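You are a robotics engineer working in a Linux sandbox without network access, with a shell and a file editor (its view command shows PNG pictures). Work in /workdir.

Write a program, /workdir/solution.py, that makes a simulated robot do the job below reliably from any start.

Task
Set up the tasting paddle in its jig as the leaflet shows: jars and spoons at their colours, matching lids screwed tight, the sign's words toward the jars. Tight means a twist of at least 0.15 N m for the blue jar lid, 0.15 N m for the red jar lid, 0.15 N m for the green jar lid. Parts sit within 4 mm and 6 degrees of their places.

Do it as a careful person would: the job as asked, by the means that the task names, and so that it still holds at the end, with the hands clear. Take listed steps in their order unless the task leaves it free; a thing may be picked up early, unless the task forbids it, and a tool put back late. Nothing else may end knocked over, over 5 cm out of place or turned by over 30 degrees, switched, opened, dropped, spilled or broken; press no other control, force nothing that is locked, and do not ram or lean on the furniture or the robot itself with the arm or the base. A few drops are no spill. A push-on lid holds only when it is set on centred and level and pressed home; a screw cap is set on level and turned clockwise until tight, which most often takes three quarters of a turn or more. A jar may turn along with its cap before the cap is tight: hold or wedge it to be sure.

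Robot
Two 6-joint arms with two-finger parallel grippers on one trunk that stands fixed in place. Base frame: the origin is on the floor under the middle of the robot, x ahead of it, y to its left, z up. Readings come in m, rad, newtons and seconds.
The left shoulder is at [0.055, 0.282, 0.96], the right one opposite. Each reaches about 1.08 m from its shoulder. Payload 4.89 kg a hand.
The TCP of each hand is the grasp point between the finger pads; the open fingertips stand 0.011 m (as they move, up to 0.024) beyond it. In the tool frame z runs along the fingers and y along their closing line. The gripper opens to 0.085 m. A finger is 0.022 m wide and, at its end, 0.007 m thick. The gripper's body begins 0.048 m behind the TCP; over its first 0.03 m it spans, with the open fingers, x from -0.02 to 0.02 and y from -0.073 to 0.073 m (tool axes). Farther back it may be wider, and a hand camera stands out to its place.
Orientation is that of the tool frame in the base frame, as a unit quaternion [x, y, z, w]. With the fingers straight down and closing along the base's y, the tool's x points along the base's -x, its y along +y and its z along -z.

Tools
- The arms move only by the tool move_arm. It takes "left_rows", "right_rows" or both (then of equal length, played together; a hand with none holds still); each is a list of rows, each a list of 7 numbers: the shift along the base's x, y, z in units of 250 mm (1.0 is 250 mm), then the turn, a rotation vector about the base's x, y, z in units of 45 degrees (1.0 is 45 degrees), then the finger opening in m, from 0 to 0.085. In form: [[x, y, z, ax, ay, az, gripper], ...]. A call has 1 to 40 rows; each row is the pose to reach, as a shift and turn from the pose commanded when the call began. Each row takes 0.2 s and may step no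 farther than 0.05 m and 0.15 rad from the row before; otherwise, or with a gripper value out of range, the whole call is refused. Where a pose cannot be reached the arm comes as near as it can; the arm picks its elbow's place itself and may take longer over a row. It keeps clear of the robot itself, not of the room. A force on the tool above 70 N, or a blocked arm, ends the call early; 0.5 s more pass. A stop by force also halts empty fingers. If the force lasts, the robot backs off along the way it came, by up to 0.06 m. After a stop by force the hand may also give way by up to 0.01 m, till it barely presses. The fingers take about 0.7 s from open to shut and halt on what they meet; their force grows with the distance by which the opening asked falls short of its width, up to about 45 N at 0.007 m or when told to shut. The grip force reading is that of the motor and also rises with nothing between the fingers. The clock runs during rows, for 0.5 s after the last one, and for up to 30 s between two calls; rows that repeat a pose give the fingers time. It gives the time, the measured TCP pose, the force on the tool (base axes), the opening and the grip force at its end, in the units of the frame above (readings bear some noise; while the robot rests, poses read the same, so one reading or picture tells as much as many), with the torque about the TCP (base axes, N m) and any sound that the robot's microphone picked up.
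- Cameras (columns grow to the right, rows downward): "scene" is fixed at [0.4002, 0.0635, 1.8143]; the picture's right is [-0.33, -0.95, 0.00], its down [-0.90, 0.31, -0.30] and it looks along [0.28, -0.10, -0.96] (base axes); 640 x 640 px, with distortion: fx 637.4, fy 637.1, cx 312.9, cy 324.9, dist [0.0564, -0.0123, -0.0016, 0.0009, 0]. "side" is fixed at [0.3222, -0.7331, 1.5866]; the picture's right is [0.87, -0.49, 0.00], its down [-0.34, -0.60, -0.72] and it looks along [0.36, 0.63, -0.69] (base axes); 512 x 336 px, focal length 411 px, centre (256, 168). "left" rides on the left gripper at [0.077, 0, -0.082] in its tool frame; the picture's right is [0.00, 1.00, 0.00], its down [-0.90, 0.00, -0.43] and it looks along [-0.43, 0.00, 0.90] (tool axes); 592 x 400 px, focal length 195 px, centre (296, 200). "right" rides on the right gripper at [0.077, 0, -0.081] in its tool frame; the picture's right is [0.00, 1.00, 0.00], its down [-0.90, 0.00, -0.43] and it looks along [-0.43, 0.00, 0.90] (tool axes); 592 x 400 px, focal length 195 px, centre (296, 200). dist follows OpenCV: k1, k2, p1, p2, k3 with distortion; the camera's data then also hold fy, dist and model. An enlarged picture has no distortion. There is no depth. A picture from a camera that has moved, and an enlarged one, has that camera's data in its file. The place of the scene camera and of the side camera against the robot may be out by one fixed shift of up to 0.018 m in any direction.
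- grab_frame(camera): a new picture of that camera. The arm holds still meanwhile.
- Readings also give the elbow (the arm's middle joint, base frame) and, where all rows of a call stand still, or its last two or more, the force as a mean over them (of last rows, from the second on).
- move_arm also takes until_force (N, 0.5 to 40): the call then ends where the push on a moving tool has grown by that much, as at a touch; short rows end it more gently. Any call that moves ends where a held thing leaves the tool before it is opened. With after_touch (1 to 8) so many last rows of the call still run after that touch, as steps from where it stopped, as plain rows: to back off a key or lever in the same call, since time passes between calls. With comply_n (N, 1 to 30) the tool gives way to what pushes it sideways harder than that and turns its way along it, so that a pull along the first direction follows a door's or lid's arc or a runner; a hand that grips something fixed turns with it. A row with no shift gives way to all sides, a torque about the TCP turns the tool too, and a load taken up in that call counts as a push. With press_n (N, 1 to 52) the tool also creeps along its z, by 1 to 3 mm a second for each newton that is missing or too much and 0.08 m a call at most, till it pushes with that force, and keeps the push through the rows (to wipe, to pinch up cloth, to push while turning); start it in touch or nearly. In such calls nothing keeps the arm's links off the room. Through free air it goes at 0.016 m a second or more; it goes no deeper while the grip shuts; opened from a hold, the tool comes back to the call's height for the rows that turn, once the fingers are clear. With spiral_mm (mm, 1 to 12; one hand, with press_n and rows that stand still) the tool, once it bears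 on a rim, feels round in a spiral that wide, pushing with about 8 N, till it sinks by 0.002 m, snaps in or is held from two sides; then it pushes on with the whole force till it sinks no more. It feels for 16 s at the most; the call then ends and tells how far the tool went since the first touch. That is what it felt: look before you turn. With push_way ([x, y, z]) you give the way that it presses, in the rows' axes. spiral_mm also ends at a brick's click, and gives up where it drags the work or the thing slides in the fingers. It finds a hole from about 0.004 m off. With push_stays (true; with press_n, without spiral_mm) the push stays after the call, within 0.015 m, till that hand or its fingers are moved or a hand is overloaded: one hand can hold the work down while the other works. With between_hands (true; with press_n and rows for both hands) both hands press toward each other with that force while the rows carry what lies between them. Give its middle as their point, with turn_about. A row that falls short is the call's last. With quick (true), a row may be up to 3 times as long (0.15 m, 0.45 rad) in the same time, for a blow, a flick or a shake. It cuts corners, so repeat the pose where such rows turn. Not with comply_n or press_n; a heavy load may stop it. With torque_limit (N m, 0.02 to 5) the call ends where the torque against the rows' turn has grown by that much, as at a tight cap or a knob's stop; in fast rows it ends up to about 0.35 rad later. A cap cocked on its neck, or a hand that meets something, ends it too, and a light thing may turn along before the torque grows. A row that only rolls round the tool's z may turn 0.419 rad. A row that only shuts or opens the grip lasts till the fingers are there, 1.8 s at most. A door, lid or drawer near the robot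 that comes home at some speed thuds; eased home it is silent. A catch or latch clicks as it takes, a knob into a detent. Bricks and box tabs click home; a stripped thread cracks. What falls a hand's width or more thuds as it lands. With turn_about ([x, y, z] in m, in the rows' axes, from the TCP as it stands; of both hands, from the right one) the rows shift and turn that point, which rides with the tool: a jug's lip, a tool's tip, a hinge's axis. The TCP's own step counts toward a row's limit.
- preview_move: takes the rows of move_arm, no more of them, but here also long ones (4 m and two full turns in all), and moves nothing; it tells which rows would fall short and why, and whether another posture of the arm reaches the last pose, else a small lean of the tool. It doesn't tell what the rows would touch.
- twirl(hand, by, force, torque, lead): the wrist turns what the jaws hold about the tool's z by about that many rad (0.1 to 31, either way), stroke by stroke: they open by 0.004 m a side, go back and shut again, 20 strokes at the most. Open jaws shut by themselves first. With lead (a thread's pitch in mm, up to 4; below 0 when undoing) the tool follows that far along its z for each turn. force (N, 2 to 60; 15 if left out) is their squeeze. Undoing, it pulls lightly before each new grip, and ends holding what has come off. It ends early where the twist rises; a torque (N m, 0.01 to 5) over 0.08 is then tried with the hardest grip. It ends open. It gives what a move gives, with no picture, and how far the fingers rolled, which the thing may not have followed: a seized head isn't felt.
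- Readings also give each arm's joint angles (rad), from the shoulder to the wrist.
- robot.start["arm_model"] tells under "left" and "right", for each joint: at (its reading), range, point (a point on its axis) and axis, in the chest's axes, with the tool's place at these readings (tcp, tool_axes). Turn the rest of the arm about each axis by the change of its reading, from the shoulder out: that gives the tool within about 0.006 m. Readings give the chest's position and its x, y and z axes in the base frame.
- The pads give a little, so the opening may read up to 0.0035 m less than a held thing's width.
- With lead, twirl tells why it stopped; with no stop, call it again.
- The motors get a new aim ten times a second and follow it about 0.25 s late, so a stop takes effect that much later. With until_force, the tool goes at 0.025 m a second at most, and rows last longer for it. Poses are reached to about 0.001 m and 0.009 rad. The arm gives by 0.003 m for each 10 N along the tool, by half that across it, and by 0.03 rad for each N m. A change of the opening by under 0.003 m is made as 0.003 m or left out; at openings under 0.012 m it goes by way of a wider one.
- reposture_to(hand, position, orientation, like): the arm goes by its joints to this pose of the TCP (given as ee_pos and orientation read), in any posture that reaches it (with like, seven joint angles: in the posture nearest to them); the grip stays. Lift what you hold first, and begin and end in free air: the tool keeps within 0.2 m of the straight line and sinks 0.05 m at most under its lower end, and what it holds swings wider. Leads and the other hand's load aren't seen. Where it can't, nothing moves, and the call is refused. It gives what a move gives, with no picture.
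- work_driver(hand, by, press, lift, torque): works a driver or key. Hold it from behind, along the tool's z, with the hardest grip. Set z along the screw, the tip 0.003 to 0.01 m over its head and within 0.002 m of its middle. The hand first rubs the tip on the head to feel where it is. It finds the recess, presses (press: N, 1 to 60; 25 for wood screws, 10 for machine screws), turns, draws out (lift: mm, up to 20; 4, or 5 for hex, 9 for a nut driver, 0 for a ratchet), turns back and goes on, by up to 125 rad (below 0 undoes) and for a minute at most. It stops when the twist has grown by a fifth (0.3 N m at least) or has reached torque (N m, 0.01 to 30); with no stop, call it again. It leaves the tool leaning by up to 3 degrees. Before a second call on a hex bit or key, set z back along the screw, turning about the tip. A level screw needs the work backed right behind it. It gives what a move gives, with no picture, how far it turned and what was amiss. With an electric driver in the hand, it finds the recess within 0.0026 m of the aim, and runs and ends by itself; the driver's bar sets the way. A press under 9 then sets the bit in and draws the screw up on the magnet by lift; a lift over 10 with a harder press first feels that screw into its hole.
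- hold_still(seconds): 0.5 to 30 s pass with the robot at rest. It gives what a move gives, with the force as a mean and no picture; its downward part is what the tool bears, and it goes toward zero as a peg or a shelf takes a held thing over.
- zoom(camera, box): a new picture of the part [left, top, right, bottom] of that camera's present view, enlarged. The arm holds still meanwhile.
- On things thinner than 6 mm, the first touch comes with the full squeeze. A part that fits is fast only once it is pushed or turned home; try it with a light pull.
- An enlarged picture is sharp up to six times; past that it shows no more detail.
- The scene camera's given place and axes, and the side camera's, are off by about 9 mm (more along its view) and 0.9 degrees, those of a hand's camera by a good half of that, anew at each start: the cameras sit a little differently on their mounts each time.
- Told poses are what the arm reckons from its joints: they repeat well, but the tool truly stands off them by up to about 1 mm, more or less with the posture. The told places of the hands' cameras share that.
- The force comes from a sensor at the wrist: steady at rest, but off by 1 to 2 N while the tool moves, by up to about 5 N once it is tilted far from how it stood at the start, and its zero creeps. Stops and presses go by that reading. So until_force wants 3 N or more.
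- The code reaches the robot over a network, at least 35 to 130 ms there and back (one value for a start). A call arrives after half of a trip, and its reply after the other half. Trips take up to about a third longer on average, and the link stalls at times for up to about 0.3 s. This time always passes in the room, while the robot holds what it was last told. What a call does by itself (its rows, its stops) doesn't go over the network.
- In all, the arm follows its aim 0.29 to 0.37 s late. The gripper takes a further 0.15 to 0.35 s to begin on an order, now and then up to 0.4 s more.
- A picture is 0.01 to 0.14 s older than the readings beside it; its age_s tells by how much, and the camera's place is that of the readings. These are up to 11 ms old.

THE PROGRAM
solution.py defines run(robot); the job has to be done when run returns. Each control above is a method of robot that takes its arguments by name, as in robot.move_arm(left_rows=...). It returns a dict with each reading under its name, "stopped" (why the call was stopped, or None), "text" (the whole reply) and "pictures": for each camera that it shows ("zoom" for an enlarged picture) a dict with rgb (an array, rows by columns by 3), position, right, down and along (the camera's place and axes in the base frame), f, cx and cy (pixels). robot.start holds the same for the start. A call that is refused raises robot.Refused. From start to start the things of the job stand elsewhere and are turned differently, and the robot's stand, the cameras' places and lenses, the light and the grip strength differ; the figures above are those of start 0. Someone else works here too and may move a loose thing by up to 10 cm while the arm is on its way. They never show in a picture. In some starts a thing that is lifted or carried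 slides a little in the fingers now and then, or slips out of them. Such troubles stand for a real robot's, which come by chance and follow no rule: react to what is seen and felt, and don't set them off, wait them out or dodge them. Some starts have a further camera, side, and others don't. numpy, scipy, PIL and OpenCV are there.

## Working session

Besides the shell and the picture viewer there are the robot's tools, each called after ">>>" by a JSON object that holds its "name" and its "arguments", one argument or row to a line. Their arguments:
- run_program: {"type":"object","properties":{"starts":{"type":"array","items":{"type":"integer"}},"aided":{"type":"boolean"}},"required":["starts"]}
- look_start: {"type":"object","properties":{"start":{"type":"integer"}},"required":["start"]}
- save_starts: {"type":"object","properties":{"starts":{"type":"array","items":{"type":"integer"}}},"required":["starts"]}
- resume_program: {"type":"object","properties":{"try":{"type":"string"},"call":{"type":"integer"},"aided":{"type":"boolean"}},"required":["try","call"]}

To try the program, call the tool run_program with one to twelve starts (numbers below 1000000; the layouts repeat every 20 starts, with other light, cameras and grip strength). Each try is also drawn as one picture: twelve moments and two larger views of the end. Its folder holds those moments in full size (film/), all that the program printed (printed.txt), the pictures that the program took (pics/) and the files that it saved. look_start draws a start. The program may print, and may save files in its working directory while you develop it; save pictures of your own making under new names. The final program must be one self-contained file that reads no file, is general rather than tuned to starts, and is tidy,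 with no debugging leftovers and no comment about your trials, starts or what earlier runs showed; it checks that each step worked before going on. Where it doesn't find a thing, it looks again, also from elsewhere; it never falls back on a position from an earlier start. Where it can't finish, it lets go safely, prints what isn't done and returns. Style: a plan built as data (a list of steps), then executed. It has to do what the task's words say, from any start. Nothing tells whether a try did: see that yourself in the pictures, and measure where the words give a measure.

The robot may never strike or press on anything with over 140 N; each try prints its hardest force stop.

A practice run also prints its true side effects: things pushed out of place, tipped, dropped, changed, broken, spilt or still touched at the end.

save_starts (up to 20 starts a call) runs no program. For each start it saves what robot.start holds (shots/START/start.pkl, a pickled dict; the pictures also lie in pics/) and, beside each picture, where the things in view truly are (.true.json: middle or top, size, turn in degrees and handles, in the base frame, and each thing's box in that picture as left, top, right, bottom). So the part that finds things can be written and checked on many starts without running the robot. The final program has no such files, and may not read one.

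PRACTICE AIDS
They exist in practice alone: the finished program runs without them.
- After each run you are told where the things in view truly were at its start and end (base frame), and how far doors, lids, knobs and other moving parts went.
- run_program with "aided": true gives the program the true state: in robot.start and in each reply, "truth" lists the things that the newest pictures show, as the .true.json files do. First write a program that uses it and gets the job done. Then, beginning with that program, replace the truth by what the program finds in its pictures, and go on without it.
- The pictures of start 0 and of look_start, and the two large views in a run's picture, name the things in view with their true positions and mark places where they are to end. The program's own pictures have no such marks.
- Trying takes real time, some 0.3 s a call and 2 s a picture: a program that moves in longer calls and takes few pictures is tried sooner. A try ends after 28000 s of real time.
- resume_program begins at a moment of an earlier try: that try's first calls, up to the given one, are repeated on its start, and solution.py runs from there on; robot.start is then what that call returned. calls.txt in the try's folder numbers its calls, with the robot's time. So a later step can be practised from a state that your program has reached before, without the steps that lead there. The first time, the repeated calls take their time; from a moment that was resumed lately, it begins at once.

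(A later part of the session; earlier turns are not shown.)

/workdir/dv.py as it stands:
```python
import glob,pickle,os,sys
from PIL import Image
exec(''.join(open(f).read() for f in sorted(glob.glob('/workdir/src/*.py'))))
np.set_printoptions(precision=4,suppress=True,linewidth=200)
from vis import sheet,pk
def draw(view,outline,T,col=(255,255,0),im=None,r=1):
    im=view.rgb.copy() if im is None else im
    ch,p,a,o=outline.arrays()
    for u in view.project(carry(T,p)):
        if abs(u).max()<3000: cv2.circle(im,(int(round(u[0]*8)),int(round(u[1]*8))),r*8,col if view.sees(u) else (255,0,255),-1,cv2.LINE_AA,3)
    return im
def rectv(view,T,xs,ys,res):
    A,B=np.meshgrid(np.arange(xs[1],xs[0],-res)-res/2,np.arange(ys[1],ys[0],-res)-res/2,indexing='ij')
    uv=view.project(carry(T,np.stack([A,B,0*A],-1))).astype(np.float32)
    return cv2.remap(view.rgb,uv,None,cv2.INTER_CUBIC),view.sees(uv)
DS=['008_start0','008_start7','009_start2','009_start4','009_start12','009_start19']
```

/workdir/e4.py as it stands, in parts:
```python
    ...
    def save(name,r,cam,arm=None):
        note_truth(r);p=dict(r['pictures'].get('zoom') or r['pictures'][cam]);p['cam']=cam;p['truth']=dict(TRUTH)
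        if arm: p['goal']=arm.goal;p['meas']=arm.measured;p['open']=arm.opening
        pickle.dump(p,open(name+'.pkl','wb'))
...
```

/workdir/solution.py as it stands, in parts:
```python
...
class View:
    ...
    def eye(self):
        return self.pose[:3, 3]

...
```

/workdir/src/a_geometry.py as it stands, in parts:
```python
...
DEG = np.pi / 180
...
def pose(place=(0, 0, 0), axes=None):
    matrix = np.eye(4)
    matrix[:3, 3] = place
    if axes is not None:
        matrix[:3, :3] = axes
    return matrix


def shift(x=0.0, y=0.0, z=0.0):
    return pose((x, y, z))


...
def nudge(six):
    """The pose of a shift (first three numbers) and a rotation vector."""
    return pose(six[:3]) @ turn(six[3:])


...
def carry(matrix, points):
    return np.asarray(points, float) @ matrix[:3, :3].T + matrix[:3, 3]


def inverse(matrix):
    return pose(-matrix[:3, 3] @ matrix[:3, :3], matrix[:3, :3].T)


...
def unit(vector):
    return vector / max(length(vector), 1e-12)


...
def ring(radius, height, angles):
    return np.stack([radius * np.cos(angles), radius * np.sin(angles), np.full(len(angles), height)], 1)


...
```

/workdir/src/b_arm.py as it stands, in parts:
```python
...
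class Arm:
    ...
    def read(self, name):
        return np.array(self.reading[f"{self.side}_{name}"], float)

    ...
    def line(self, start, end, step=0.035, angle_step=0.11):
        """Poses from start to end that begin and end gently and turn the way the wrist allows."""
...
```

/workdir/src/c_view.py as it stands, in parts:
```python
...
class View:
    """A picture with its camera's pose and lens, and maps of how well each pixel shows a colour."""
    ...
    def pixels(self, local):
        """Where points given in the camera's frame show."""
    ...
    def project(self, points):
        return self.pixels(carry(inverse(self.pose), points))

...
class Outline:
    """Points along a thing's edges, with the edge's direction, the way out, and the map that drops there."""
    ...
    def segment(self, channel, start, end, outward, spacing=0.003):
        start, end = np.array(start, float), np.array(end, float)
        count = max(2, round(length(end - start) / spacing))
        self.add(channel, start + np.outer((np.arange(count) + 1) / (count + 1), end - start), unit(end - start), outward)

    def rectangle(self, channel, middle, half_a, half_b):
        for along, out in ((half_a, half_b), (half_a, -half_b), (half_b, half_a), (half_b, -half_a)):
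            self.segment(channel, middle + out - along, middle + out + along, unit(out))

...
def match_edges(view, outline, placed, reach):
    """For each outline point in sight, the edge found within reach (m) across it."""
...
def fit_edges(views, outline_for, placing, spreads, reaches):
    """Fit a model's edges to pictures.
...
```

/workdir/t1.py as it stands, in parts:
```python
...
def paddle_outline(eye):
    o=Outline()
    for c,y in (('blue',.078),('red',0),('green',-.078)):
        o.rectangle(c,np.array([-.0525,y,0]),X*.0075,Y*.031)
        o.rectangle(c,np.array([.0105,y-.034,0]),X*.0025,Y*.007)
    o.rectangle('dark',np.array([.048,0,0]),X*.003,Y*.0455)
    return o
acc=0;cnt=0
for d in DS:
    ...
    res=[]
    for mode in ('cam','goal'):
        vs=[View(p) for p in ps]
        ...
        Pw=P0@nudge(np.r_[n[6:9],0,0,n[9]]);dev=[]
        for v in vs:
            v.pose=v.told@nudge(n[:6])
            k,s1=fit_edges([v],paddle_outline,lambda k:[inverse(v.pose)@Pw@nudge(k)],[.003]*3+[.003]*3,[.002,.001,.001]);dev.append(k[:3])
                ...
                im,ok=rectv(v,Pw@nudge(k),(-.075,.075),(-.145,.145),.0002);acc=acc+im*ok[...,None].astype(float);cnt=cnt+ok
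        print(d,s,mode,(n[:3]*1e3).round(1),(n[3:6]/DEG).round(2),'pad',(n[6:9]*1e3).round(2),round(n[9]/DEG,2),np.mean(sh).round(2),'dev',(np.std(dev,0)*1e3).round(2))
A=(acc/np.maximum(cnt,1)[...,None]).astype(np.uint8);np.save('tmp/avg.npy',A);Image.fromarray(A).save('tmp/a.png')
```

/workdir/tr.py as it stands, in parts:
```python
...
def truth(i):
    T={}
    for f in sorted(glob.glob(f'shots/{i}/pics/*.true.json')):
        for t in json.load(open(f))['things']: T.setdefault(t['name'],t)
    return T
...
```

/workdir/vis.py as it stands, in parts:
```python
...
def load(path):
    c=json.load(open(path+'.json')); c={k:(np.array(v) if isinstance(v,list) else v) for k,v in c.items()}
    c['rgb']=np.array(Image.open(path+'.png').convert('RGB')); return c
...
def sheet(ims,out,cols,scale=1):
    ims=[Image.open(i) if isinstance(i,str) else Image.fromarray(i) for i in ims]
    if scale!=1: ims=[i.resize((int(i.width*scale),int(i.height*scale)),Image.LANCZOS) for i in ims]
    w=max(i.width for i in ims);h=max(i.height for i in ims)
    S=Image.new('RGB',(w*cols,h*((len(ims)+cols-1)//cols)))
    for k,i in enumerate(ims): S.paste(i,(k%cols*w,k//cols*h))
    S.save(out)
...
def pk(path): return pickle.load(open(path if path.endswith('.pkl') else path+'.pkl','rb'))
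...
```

```bash
cd /workdir; sed -i '1i import os; os.environ["OMP_NUM_THREADS"]=os.environ["OPENBLAS_NUM_THREADS"]="1"' dv.py; echo 'cv2.setNumThreads(1)' >> dv.py; python3 -c "
from dv import *
A=np.load('tmp/avg.npy');L=cv2.GaussianBlur(A.astype(np.float32),(0,0),1)
xs=.075-(np.arange(A.shape[0])+.5)*.0002; ys=.145-(np.arange(A.shape[1])+.5)*.0002
from scipy.signal import find_peaks
def prof(axis,lo,hi,name):
    if axis=='x': p=L[:,(ys>lo)&(ys<hi)].mean(1);c=xs
    else: p=L[(xs>lo)&(xs<hi)].mean(0);c=ys
    g=np.linalg.norm(np.gradient(p,axis=0),axis=1);k,_=find_peaks(g,height=1.2,distance=4,prominence=.8)
    print(name,[round((c[i]-.0002*(g[i+1]-g[i-1])/(2*(2*g[i]-g[i+1]-g[i-1])))*1e3,1) for i in k])
prof('x',.040,.046,'x@blue tag');prof('x',-.038,-.032,'x@redtag');prof('x',-.115,-.109,'x@greentag');prof('x',-.003,.003,'x@0');prof('x',.106,.108,'x@107');prof('x',-.03,-.028,'x@-29')
prof('y',.009,.012,'y tags');prof('y',.017,.02,'y slots');prof('y',.046,.05,'y sign');prof('y',-.018,-.016,'y rec');prof('y',-.0585,-.0575,'y lab')
" | sed 's/np.float64(\([^)]*\))/\1/g'; python3 -c "
from PIL import Image
Image.open('/workdir/tmp/a.png').resize((1000,517)).save('/workdir/tmp/a.png')"
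```

```text
x@blue tag [64.9, 50.7, 45.0, 20.3, 14.4, 12.7, 7.3, -66.6, -70.3, -72.0]
x@redtag [65.0, 50.8, 47.4, 44.9, 20.3, 14.5, 12.8, 7.3, -66.6, -70.3, -72.0]
x@greentag [68.9, 65.0, 20.1, 14.5, 7.4, -66.8, -71.3, -74.3]
x@0 [65.0, 50.8, 47.3, 44.9, 5.7, 2.4, -1.7, -13.0, -38.1, -39.8, -44.6, -48.6, -56.1, -60.0, -66.6, -70.3, -72.0]
x@107 [68.8, 64.8, -44.5, -48.9, -51.8, -54.3, -55.6, -60.0, -65.7, -71.3]
x@-29 [65.0, 50.8, 47.3, 44.9, 20.3, 14.5, 12.8, 7.4, -44.6, -60.0, -66.6, -70.3, -72.1]
y tags [135.7, 51.8, 37.3, -26.9, -41.2, -105.9, -120.3, -136.2]
y slots [143.6, 135.7, 50.8, 38.2, -27.6, -40.5, -106.5, -119.6, -136.2, -144.1]
y sign [135.7, 45.8, -45.6, -136.0]
y rec [143.1, 135.6, 101.3, 55.9, 23.0, -19.7, -22.5, -55.5, -90.1, -101.1, -136.2, -139.0]
y lab [135.0, 133.4, 110.0, 47.4, 31.6, -31.1, -46.9, -109.4, -133.7, -137.1, -143.3]
```

View /workdir/tmp/a.png

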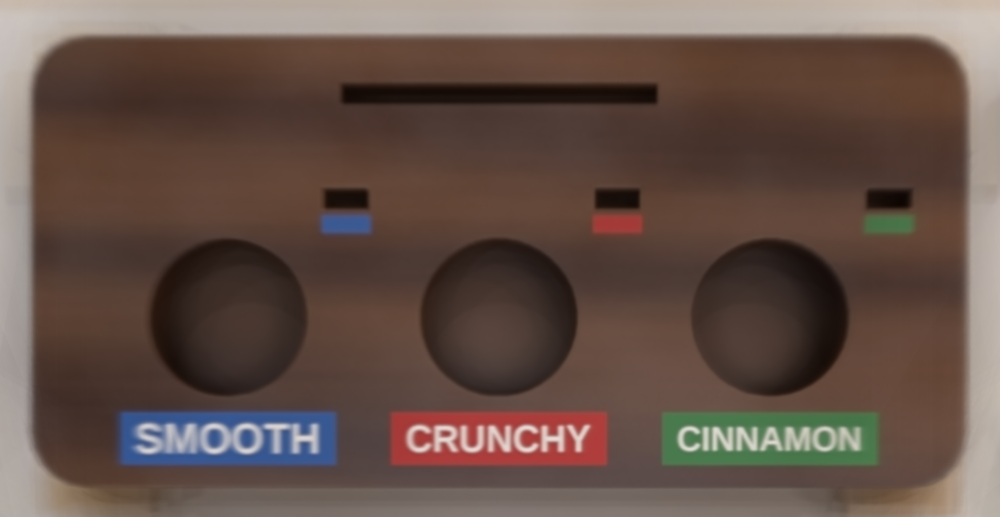

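```bash
cd /workdir; python3 - <<'E'
s=open('t1.py').read()
s=s.replace("-.0525,y","-.0515,y").replace("    return o\n","""    for c,y in (('blue',.078),('red',0),('green',-.078)): o.rectangle('dark',np.array([.018,y-.034,0]),X*.003,Y*.0065)
    for out,half,run in ((X,.065,Y*.115),(-X,.065,Y*.115),(Y,.135,X*.045),(-Y,.135,X*.045)):
        if eye@out<half: o.segment('dark',out*half-run,out*half+run,out,.006)
    return o
""").replace("for mode in ('cam','goal')","for mode in ('cam',)").replace("(np.std(dev,0)*1e3).round(2))","(np.std(dev,0)*1e3).round(2),(np.array(dev)[:,2]*1e3).round(1))")
open('t1.py','w').write(s)
E
time python3 t1.py; cat > t2.py <<'E'
from dv import *
A=np.load('tmp/avg.npy');L=cv2.GaussianBlur(A.astype(np.float32),(0,0),1)
xs=.075-(np.arange(A.shape[0])+.5)*.0002; ys=.145-(np.arange(A.shape[1])+.5)*.0002
from scipy.signal import find_peaks
def prof(axis,lo,hi,name):
    if axis=='x': p=L[:,(ys>lo)&(ys<hi)].mean(1);c=xs
    else: p=L[(xs>lo)&(xs<hi)].mean(0);c=ys
    g=np.linalg.norm(np.gradient(p,axis=0),axis=1);k,_=find_peaks(g,height=1.5,distance=4,prominence=1)
    print(name,[round(float(c[i]-.0002*(g[i+1]-g[i-1])/(2*(2*g[i]-g[i+1]-g[i-1])))*1e3,1) for i in k])
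prof('x',-.038,-.032,'x@redtag');prof('x',-.003,.003,'x@0');prof('x',-.03,-.028,'x@-29')
prof('y',.009,.012,'y tags');prof('y',.017,.02,'y slots');prof('y',.046,.05,'y sign');prof('y',-.018,-.016,'y rec');prof('y',-.058,-.057,'y lab')
E
python3 t2.py
```

```text
008_start0 left cam [ 0.8 -0.  -7.3] [-0.13 -0.04  0.17] pad [ 0.5  -0.32  0.56] -0.22 0.83 dev [0.08 0.18 0.16] [-0.1 -0.  -0.5  0.1 -0.1 -0.1 -0.2]
008_start0 right cam [ 1.  -1.2 -2.5] [-0.07  0.75  0.27] pad [-0.93 -0.48 -0.94] 0.06 0.91 dev [0.15 0.15 0.28] [ 0.2 -0.5 -0.1  0.2 -0.3  0.3 -0.3 -0. ]
008_start7 left cam [ 2.1 -2.5 10.4] [-0.25 -0.1   0.18] pad [0.88 1.76 1.62] -0.11 0.91 dev [0.1  0.22 0.3 ] [ 0.3 -0.7 -0.1  0.2 -0.1 -0.3  0.2]
008_start7 right cam [ 0.4 -8.  -6.1] [-0.09 -0.21  0.3 ] pad [-1.41 -0.37 -0.67] 0.08 0.82 dev [0.14 0.22 0.22] [ 0.2 -0.4 -0.1  0.1 -0.4 -0.1]
009_start2 left cam [-3.5  4.3 -1.4] [-0.25 -0.52 -0.03] pad [0.71 0.58 1.2 ] -0.24 0.81 dev [0.16 0.23 0.34] [ 0.2 -0.5  0.1  0.3 -0.6  0.3 -0.3 -0.2]
009_start2 right cam [-2.2  1.2 -8.4] [ 0.5   0.13 -0.44] pad [-1.26 -0.56  0.33] 0.05 0.88 dev [0.12 0.16 0.37] [ 0.2 -0.2  0.1 -0.  -0.8  0.2]
009_start4 left cam [-3.3 -5.1 -1.3] [-0.12 -0.45  0.11] pad [-1.13  0.07  0.5 ] -0.38 0.82 dev [0.15 0.2  0.26] [ 0.  -0.3 -0.3 -0.3 -0.6  0.3  0.  -0.3]
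009_start4 right cam [-4.   3.2 -2.5] [ 0.32  0.25 -0.08] pad [1.   0.25 1.24] -0.04 0.9 dev [0.16 0.24 0.31] [ 0.3 -0.3  0.3  0.2 -0.2 -0.2 -0.6  0.2]
009_start12 left cam [-3.1 -2.5 -0.1] [-0.47 -0.07  0.11] pad [ 1.77 -0.55  1.8 ] -0.18 0.84 dev [0.22 0.16 0.4 ] [ 0.4 -0.7  0.1  0.6 -0.4  0.1 -0.4 -0.1]
009_start12 right cam [-2.5 -0.7 -7.5] [-0.16 -0.42  0.1 ] pad [0.06 0.79 0.7 ] 0.21 0.92 dev [0.18 0.19 0.36] [ 0.4 -0.4  0.3  0.3 -0.2 -0.6  0.1]
009_start19 left cam [ 3.6 -1.5 -2. ] [-0.34  0.81  0.5 ] pad [ 0.48 -0.76  1.52] -0.34 0.77 dev [0.17 0.18 0.41] [ 0.1 -0.4 -0.4  0.4 -0.5  0.4 -0.7  0.1]
009_start19 right cam [-1.1 -3.1  4.6] [-0.51 -0.   -0.36] pad [0.86 0.5  1.05] -0.02 0.83 dev [0.16 0.25 0.36] [ 0.2 -0.6  0.1  0.3 -0.2  0.  -0.7  0.2]
x@redtag [65.1, 51.0, 45.2, 20.8, 15.0, 13.2, 7.9, -65.4, -69.2, -70.9]
x@0 [65.1, 51.0, 45.3, 6.3, 2.8, -0.9, -37.1, -38.9, -43.7, -47.6, -55.1, -59.0, -65.4, -69.2, -71.0]
x@-29 [65.1, 51.0, 45.2, 20.8, 15.0, 13.2, 7.9, -43.7, -59.0, -65.4, -69.2, -71.0]
y tags [135.3, 51.5, 37.1, -26.9, -41.2, -105.4, -119.6, -135.2]
y slots [142.8, 135.3, 50.6, 37.8, -27.7, -40.5, -105.9, -118.8, -135.2, -143.7]
y sign [135.4, 45.6, -45.6, -135.3]
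y rec [143.2, 135.2, 100.9, 55.6, 22.7, -22.6, -55.4, -86.4, -100.7, -135.1]
y lab [132.6, 109.6, 47.1, 31.3, -31.1, -46.9, -109.3, -132.6, -142.7]
real	0m54.734s
user	0m26.172s
sys	0m28.439s
```

```bash
cd /workdir
python3 - <<'E'
s=open('/workdir/t1.py').read()
s=s.replace("acc=0;cnt=0","acc=0;cnt=0;CAL={}").replace("        for v in vs:\n            v.pose","        CAL[d,s]=(nudge(n[:6]),Pw)\n        for v in []:\n            v.pose").replace("        print(d,s","        0 and print(d,s").replace("-.0515,y","-.0513,y")
s=s[:s.index("A=(acc")]+"pickle.dump(CAL,open('tmp/cal.pkl','wb'))\n"
open('/workdir/t1b.py','w').write(s)
E
python3 t1b.py; cat > t3.py <<'E'
from dv import *
CAL=pickle.load(open('tmp/cal.pkl','rb'))
from scipy.optimize import least_squares
def jar_outline(c,D):
    b0,b1,rt,zt,rb,zb=D
    def f(eye):
        o=Outline();a0=np.arctan2(eye[1],eye[0]);rho=np.hypot(*eye[:2])
        w=np.arccos(min(.0222/rho,1));A=a0+np.linspace(-1,1,25)*w*.85
        o.arc(c,.0222,b0,A,(0,-1));o.arc(c,.0222,b1,A,(0,1))
        for s in(-1,1):
            p=ring(.0222,0,np.array([a0+s*w]))[0];o.segment(c,p+Z*b0,p+Z*b1,unit(p),.002)
        o.arc('amber',rt,zt,a0+np.pi+np.linspace(-1,1,21)*1.3,(1,1))
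        o.arc('amber',rb,zb,a0+np.linspace(-1,1,21)*w*.7,(1,-1))
        return o
    return f
D=np.array([-.011,.005,.018,.024,.02,-.022]);ims=[]
for it in range(4):
  data=[]
  for d in DS:
    for c in('blue','red','green'):
        ps=[pk(f) for f in sorted(glob.glob(f'runs/{d}/jar_{c}*.pkl'))];t=ps[0]['truth'][f'{c} sample jar']
        if t['tilt'] or len(ps)<2: continue
        M,Pw=CAL[d,'left'];vs=[View(p,M) for p in ps];T0=pose(t['centre']);T0[2,3]+=Pw[2,3]-.774
        n,sh=fit_edges(vs,jar_outline(c,D),lambda n:[inverse(v.pose)@T0@shift(n[0],n[1]) for v in vs],[.003]*2,[.003,.002,.001])
        T=T0@shift(*n)
        for v in vs:
            P=inverse(v.pose)@T;eye=inverse(P)[:3,3];o=jar_outline(c,D)(eye)
            for k,part in enumerate(o.parts):
                oo=Outline();oo.parts=[part];m=match_edges(v,oo,P,.002 if it<2 else .001)
                if len(m['points']):
                    r=lambda pts:np.sum((v.pixels(carry(P,pts))-m['targets'])*m['normals'],1)*m['scales']
                    rad=m['points']*[1,1,0];rad/=np.linalg.norm(rad,axis=1,keepdims=True)
                    r0=r(m['points']);data.append((k,r0,(r(m['points']+1e-4*rad)-r0)/1e-4,(r(m['points']+1e-4*Z)-r0)/1e-4,m['weights']))
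            if it==3 and len(ims)<6 and d in DS[1:4:2]: ims.append(draw(v,o,T))
        if it==3: print(d,c,(n*1e3).round(1),np.round(sh,2))
  for k,(ir,iz) in {0:(None,0),1:(None,1),2:(None,None),4:(2,3),5:(4,5)}.items():
    r0,jr,jz,w=[np.concatenate([x[i] for x in data if x[0]==k]) for i in range(1,5)]
    s=least_squares(lambda x:w*(r0+jr*x[0]+jz*x[1])*1e3,[0,0],loss='cauchy',f_scale=.3)
    if it==3: print(k,s.x*1e3)
    if ir is not None: D[ir]+=s.x[0];D[iz]+=s.x[1]
    elif iz is not None: D[iz]+=least_squares(lambda x:w*(r0+jz*x[0])*1e3,[0],loss='cauchy',f_scale=.3).x[0]
  print(D*1e3)
sheet(ims,'tmp/a.png',3,.8)
E
python3 t3.py
```

```text
[-10.7379   5.3643  16.5275  23.2084  16.4515 -31.8424]
[-10.0083   6.2084  16.7519  22.3883  13.1633 -41.0395]
[ -9.3204   6.9283  16.7786  22.6009  13.1971 -41.5897]
008_start0 blue [ 1.4 -0.4] [0.48 0.58]
008_start0 red [ 1.3 -0.4] [0.69 0.56]
008_start7 blue [1.3 1.6] [0.68 0.66]
008_start7 green [1.4 1.7] [0.62 0.77]
009_start2 blue [1.5 0.7] [0.53 0.59]
009_start2 red [1.5 0.6] [0.57 0.52]
009_start4 blue [-0.3  0.1] [0.44 0.53]
009_start4 red [-0.3  0.3] [0.54 0.69]
009_start12 blue [ 2.3 -0.7] [0.67 0.55]
009_start12 red [ 2.2 -0.2] [0.43 0.69]
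009_start19 blue [ 1.1 -0.8] [0.56 0.63]
009_start19 green [ 1.  -0.1] [0.36 0.75]
0 [0.3367 1.2792]
1 [0.0734 0.6493]
2 [-0.0905 -3.7815]
4 [ 0.7073 -0.6507]
5 [-0.8099 -2.2296]
[ -8.7912   7.4266  17.486   21.9503  12.3872 -43.8193]
```

View /workdir/tmp/a.png

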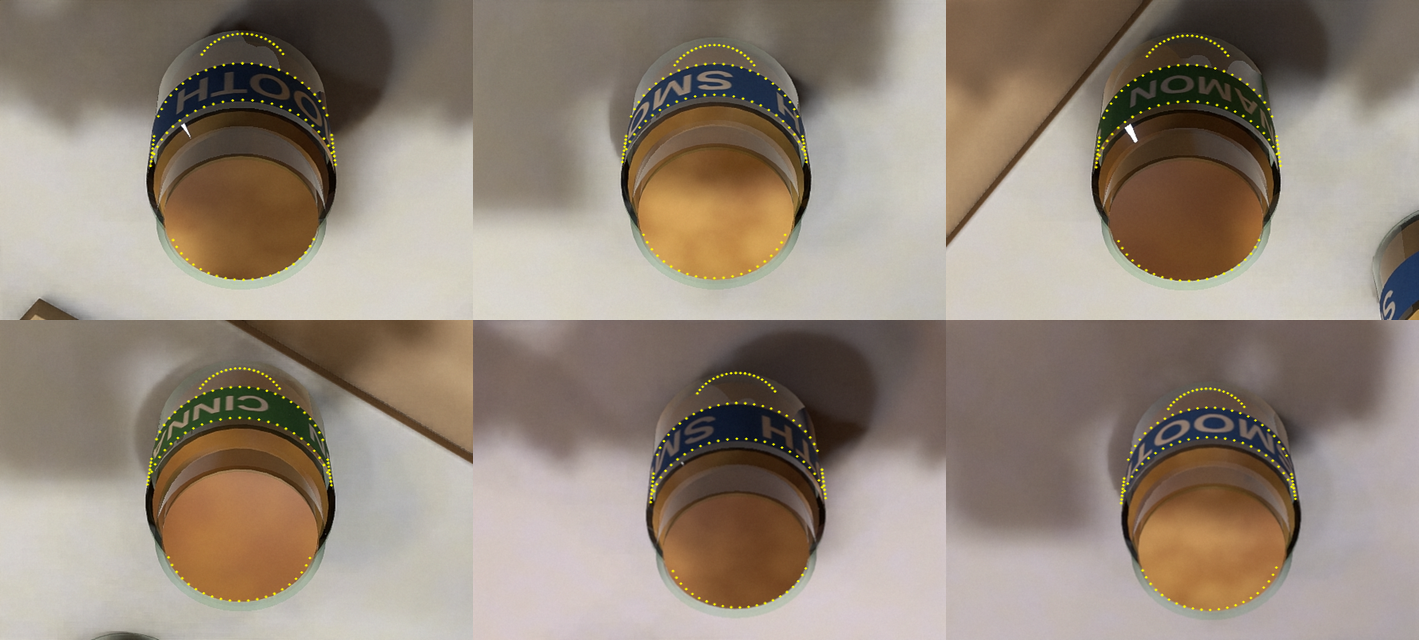

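```bash
cd /workdir; cat > t3b.py <<'E'
from dv import *
CAL=pickle.load(open('tmp/cal.pkl','rb'));M,Pw=CAL['009_start2','left']
ims=[]
for k in(0,1):
    v=View(pk(f'runs/009_start2/jar_green{k}'),M);c=np.array([.586,.368,.762])+(Pw[:3,3]-[.81,.125,.774])
    a=np.array([-np.cos(2*DEG),np.sin(2*DEG),0]);n=v.eye-c;n=unit(n-a*(n@a));b=np.cross(n,a)
    print(k,np.degrees(np.arcsin(unit(v.eye-c)@a)))
    im,_=rectv(v,pose(c,np.stack([a,b,n],1)),(-.035,.035),(-.03,.03),.000125);im=(255*(im/255.)**.6).astype(np.uint8)
    for z in range(-30,31,5): cv2.line(im,(0,280-z*8),(20,280-z*8),(255,255,0));cv2.putText(im,str(z),(22,284-z*8),0,.4,(255,255,0));cv2.line(im,(240+z*8,0),(240+z*8,15),(255,255,0))
    ims.append(im)
v=View(pk(f'runs/009_start2/jar_green1'),M)
ang=np.linspace(-1,1,480)[None,:,None];zz=np.linspace(.035,-.035,560)[:,None,None]
uv=v.project(c+a*zz+.022*(n*np.cos(ang)+b*np.sin(ang))).astype(np.float32);im=cv2.remap(v.rgb,uv,None,1);ims.append((255*(im/255.)**.6).astype(np.uint8))
sheet(ims,'tmp/a.png',3)
E
python3 t3b.py
```

```text
0 22.510857919438777
1 23.3103501427104
```

View /workdir/tmp/a.png

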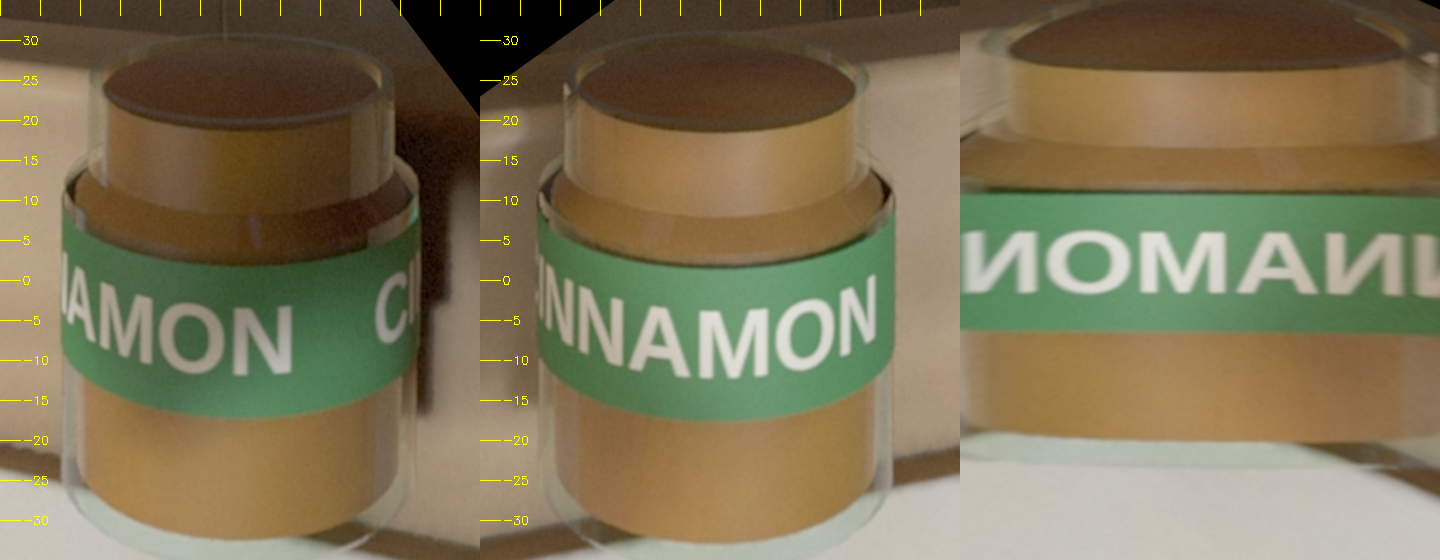

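```bash
cd /workdir && ls && ls src runs && cat src/a_geometry.py src/b_arm.py
```

```text
dev_head.py
dv.py
e1.py
e2.py
e3.py
e4.py
explib.py
kin.py
pics
runs
shots
solution.py
src
start0
t1.py
t1b.py
t2.py
t3.py
t3b.py
tmp
tr.py
vis.py
runs:
002_start0
003_start9
004_start9
005_start9
006_start9
007_start9
008_start0
008_start2
008_start7
009_start12
009_start19
009_start2
009_start4

src:
a_geometry.py
b_arm.py
c_view.py
import numpy as np
import cv2
from scipy.spatial.transform import Rotation

DEG = np.pi / 180
X, Y, Z = np.eye(3)


class Trouble(Exception):
    """A step did not work out; the message says how."""


# ---------------------------------------------------------------- geometry
# A pose is a 4 x 4 matrix. Lengths are in m and angles in rad.

def pose(place=(0, 0, 0), axes=None):
    matrix = np.eye(4)
    matrix[:3, 3] = place
    if axes is not None:
        matrix[:3, :3] = axes
    return matrix


def shift(x=0.0, y=0.0, z=0.0):
    return pose((x, y, z))


def turn(vector):
    return pose(axes=cv2.Rodrigues(np.asarray(vector, float))[0])


def nudge(six):
    """The pose of a shift (first three numbers) and a rotation vector."""
    return pose(six[:3]) @ turn(six[3:])


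def rotation_vector(axes):
    return Rotation.from_matrix(axes[:3, :3]).as_rotvec()


def carry(matrix, points):
    return np.asarray(points, float) @ matrix[:3, :3].T + matrix[:3, 3]


def inverse(matrix):
    return pose(-matrix[:3, 3] @ matrix[:3, :3], matrix[:3, :3].T)


def length(vector):
    return float(np.linalg.norm(vector))


def unit(vector):
    return vector / max(length(vector), 1e-12)


def tilt_of(matrix):
    return float(np.arccos(np.clip(matrix[2, 2], -1, 1)))


def yaw_of(matrix):
    return float(np.arctan2(matrix[1, 0] - matrix[0, 1], matrix[0, 0] + matrix[1, 1]))


def ring(radius, height, angles):
    return np.stack([radius * np.cos(angles), radius * np.sin(angles), np.full(len(angles), height)], 1)


def pointing(yaw=0.0, lean=0.0):
    """The tool pointing down, turned by yaw and leant about its closing line away from its camera."""
    return turn(Z * yaw) @ turn(Y * (np.pi - lean))


# ---------------------------------------------------------------- the arms

WIDE_OPEN = 0.085
FREE_JOINTS = [0, 1, 3, 4, 5, 6]


class Arm:
    """One arm: its kinematics, the pose last asked of it and its moves."""

    def __init__(self, robot, side):
        self.robot, self.side = robot, side
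        self.reading = robot.start
        self.model = {key: np.array(value, float) for key, value in robot.start["arm_model"][side].items()}
        self.chest = pose(robot.start["chest position"], np.array(robot.start["chest axes"]).T)
        self.goal = self.measured
        self.grip = min(self.opening, WIDE_OPEN)
        lens = View(robot.start["pictures"][side])
        self.lens = lens
        self.mount = inverse(self.goal) @ lens.pose
        self.mount_error = np.eye(4)

    def read(self, name):
        return np.array(self.reading[f"{self.side}_{name}"], float)

    @property
    def measured(self):
        return pose(self.read("ee_pos"), Rotation.from_quat(self.read("orientation")).as_matrix())

    @property
    def opening(self):
        return float(self.read("opening"))

    @property
    def joints(self):
        return self.read("joint angles")

    def forward(self, joints):
        """The tool's pose, and a point on and the direction of each joint's axis."""
        link, points, axes = self.chest, [], []
        for point, axis, angle in zip(self.model["point"], self.model["axis"], joints - self.model["at"]):
            points.append(carry(link, point))
            axes.append(link[:3, :3] @ axis)
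            step = turn(axis * angle)
            step[:3, 3] = point - step[:3, :3] @ point
            link = link @ step
        return link @ pose(self.model["tcp"], self.model["tool_axes"].T), np.array(points), np.array(axes)

    def solve(self, target, seed=None):
        """Joint angles for a tool pose, well inside their ranges and short of a straight elbow, or None."""
        joints = (self.joints if seed is None else seed).copy()
        for _ in range(25):
            tool, points, axes = self.forward(joints)
            miss = np.r_[target[:3, 3] - tool[:3, 3], rotation_vector(target @ inverse(tool))]
            if length(miss) < 5e-4:
                low, high = self.model["range"][FREE_JOINTS].T
                inside = np.all((joints[FREE_JOINTS] > low + 0.1) & (joints[FREE_JOINTS] < high - 0.1))
                return joints if inside and joints[3] > 0.3 and np.sin(joints[5]) > 0.3 else None
            jacobian = np.vstack([np.cross(axes, tool[:3, 3] - points).T, axes.T])[:, FREE_JOINTS]
            step = np.linalg.solve(jacobian.T @ jacobian + 1e-4 * np.eye(6), jacobian.T @ miss)
            joints[FREE_JOINTS] += step * min(1.0, 0.6 / np.abs(step).max())
            joints[3] = max(joints[3], 0.15)
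        return None

    def play(self, poses, **options):
        """Send poses as rows. Gives the reason of an early stop, or None."""
        for first in range(0, len(poses), 40):
            batch = poses[first:first + 40]
            rows, last = [], np.zeros(3)
            for each in batch:
                spin = rotation_vector(each[:3, :3] @ self.goal[:3, :3].T)
                other = spin - 2 * np.pi * unit(spin)
                last = other if length(other - last) < length(spin - last) else spin
                rows.append([*map(float, (each[:3, 3] - self.goal[:3, 3]) / 0.25), *map(float, last / (45 * DEG)), self.grip])
            self.reading = self.robot.move_arm(**{f"{self.side}_rows": rows}, **options)
            stopped = self.reading["stopped"]
            self.goal = self.measured if stopped or "press_n" in options else batch[-1]
            if stopped:
                return stopped
        return None

    def line(self, start, end, step=0.035, angle_step=0.11):
        """Poses from start to end that begin and end gently and turn the way the wrist allows."""
        down = inverse(pointing())
        yaws = [yaw_of(each @ down) for each in (start, end)]
        leans = [turn(-Z * yaw) @ pose(axes=each[:3, :3]) for yaw, each in zip(yaws, (start, end))]
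        between = rotation_vector(leans[1] @ inverse(leans[0]))
        way = end[:3, 3] - start[:3, 3]
        span = max(length(way) / step, (abs(yaws[1] - yaws[0]) + length(between)) / angle_step)
        count = int(np.ceil(1.25 * span)) + 1
        speeds = np.minimum(1, np.minimum(np.arange(1, count + 1), np.arange(count, 0, -1)) / max(1, count / 5))
        parts = np.cumsum(speeds) / speeds.sum()
        return [pose(start[:3, 3] + way * t) @ turn(Z * (yaws[0] + (yaws[1] - yaws[0]) * t)) @ turn(between * t) @ leans[0]
                for t in parts]

    def go(self, *waypoints, step=0.035, **options):
        poses, start = [], self.goal
        for end in waypoints:
            poses += self.line(start, end, step)
            start = end
        return self.play(poses + poses[-1:], **options)

        self.grip = float(opening)
        self.play([self.goal] * 2)
```

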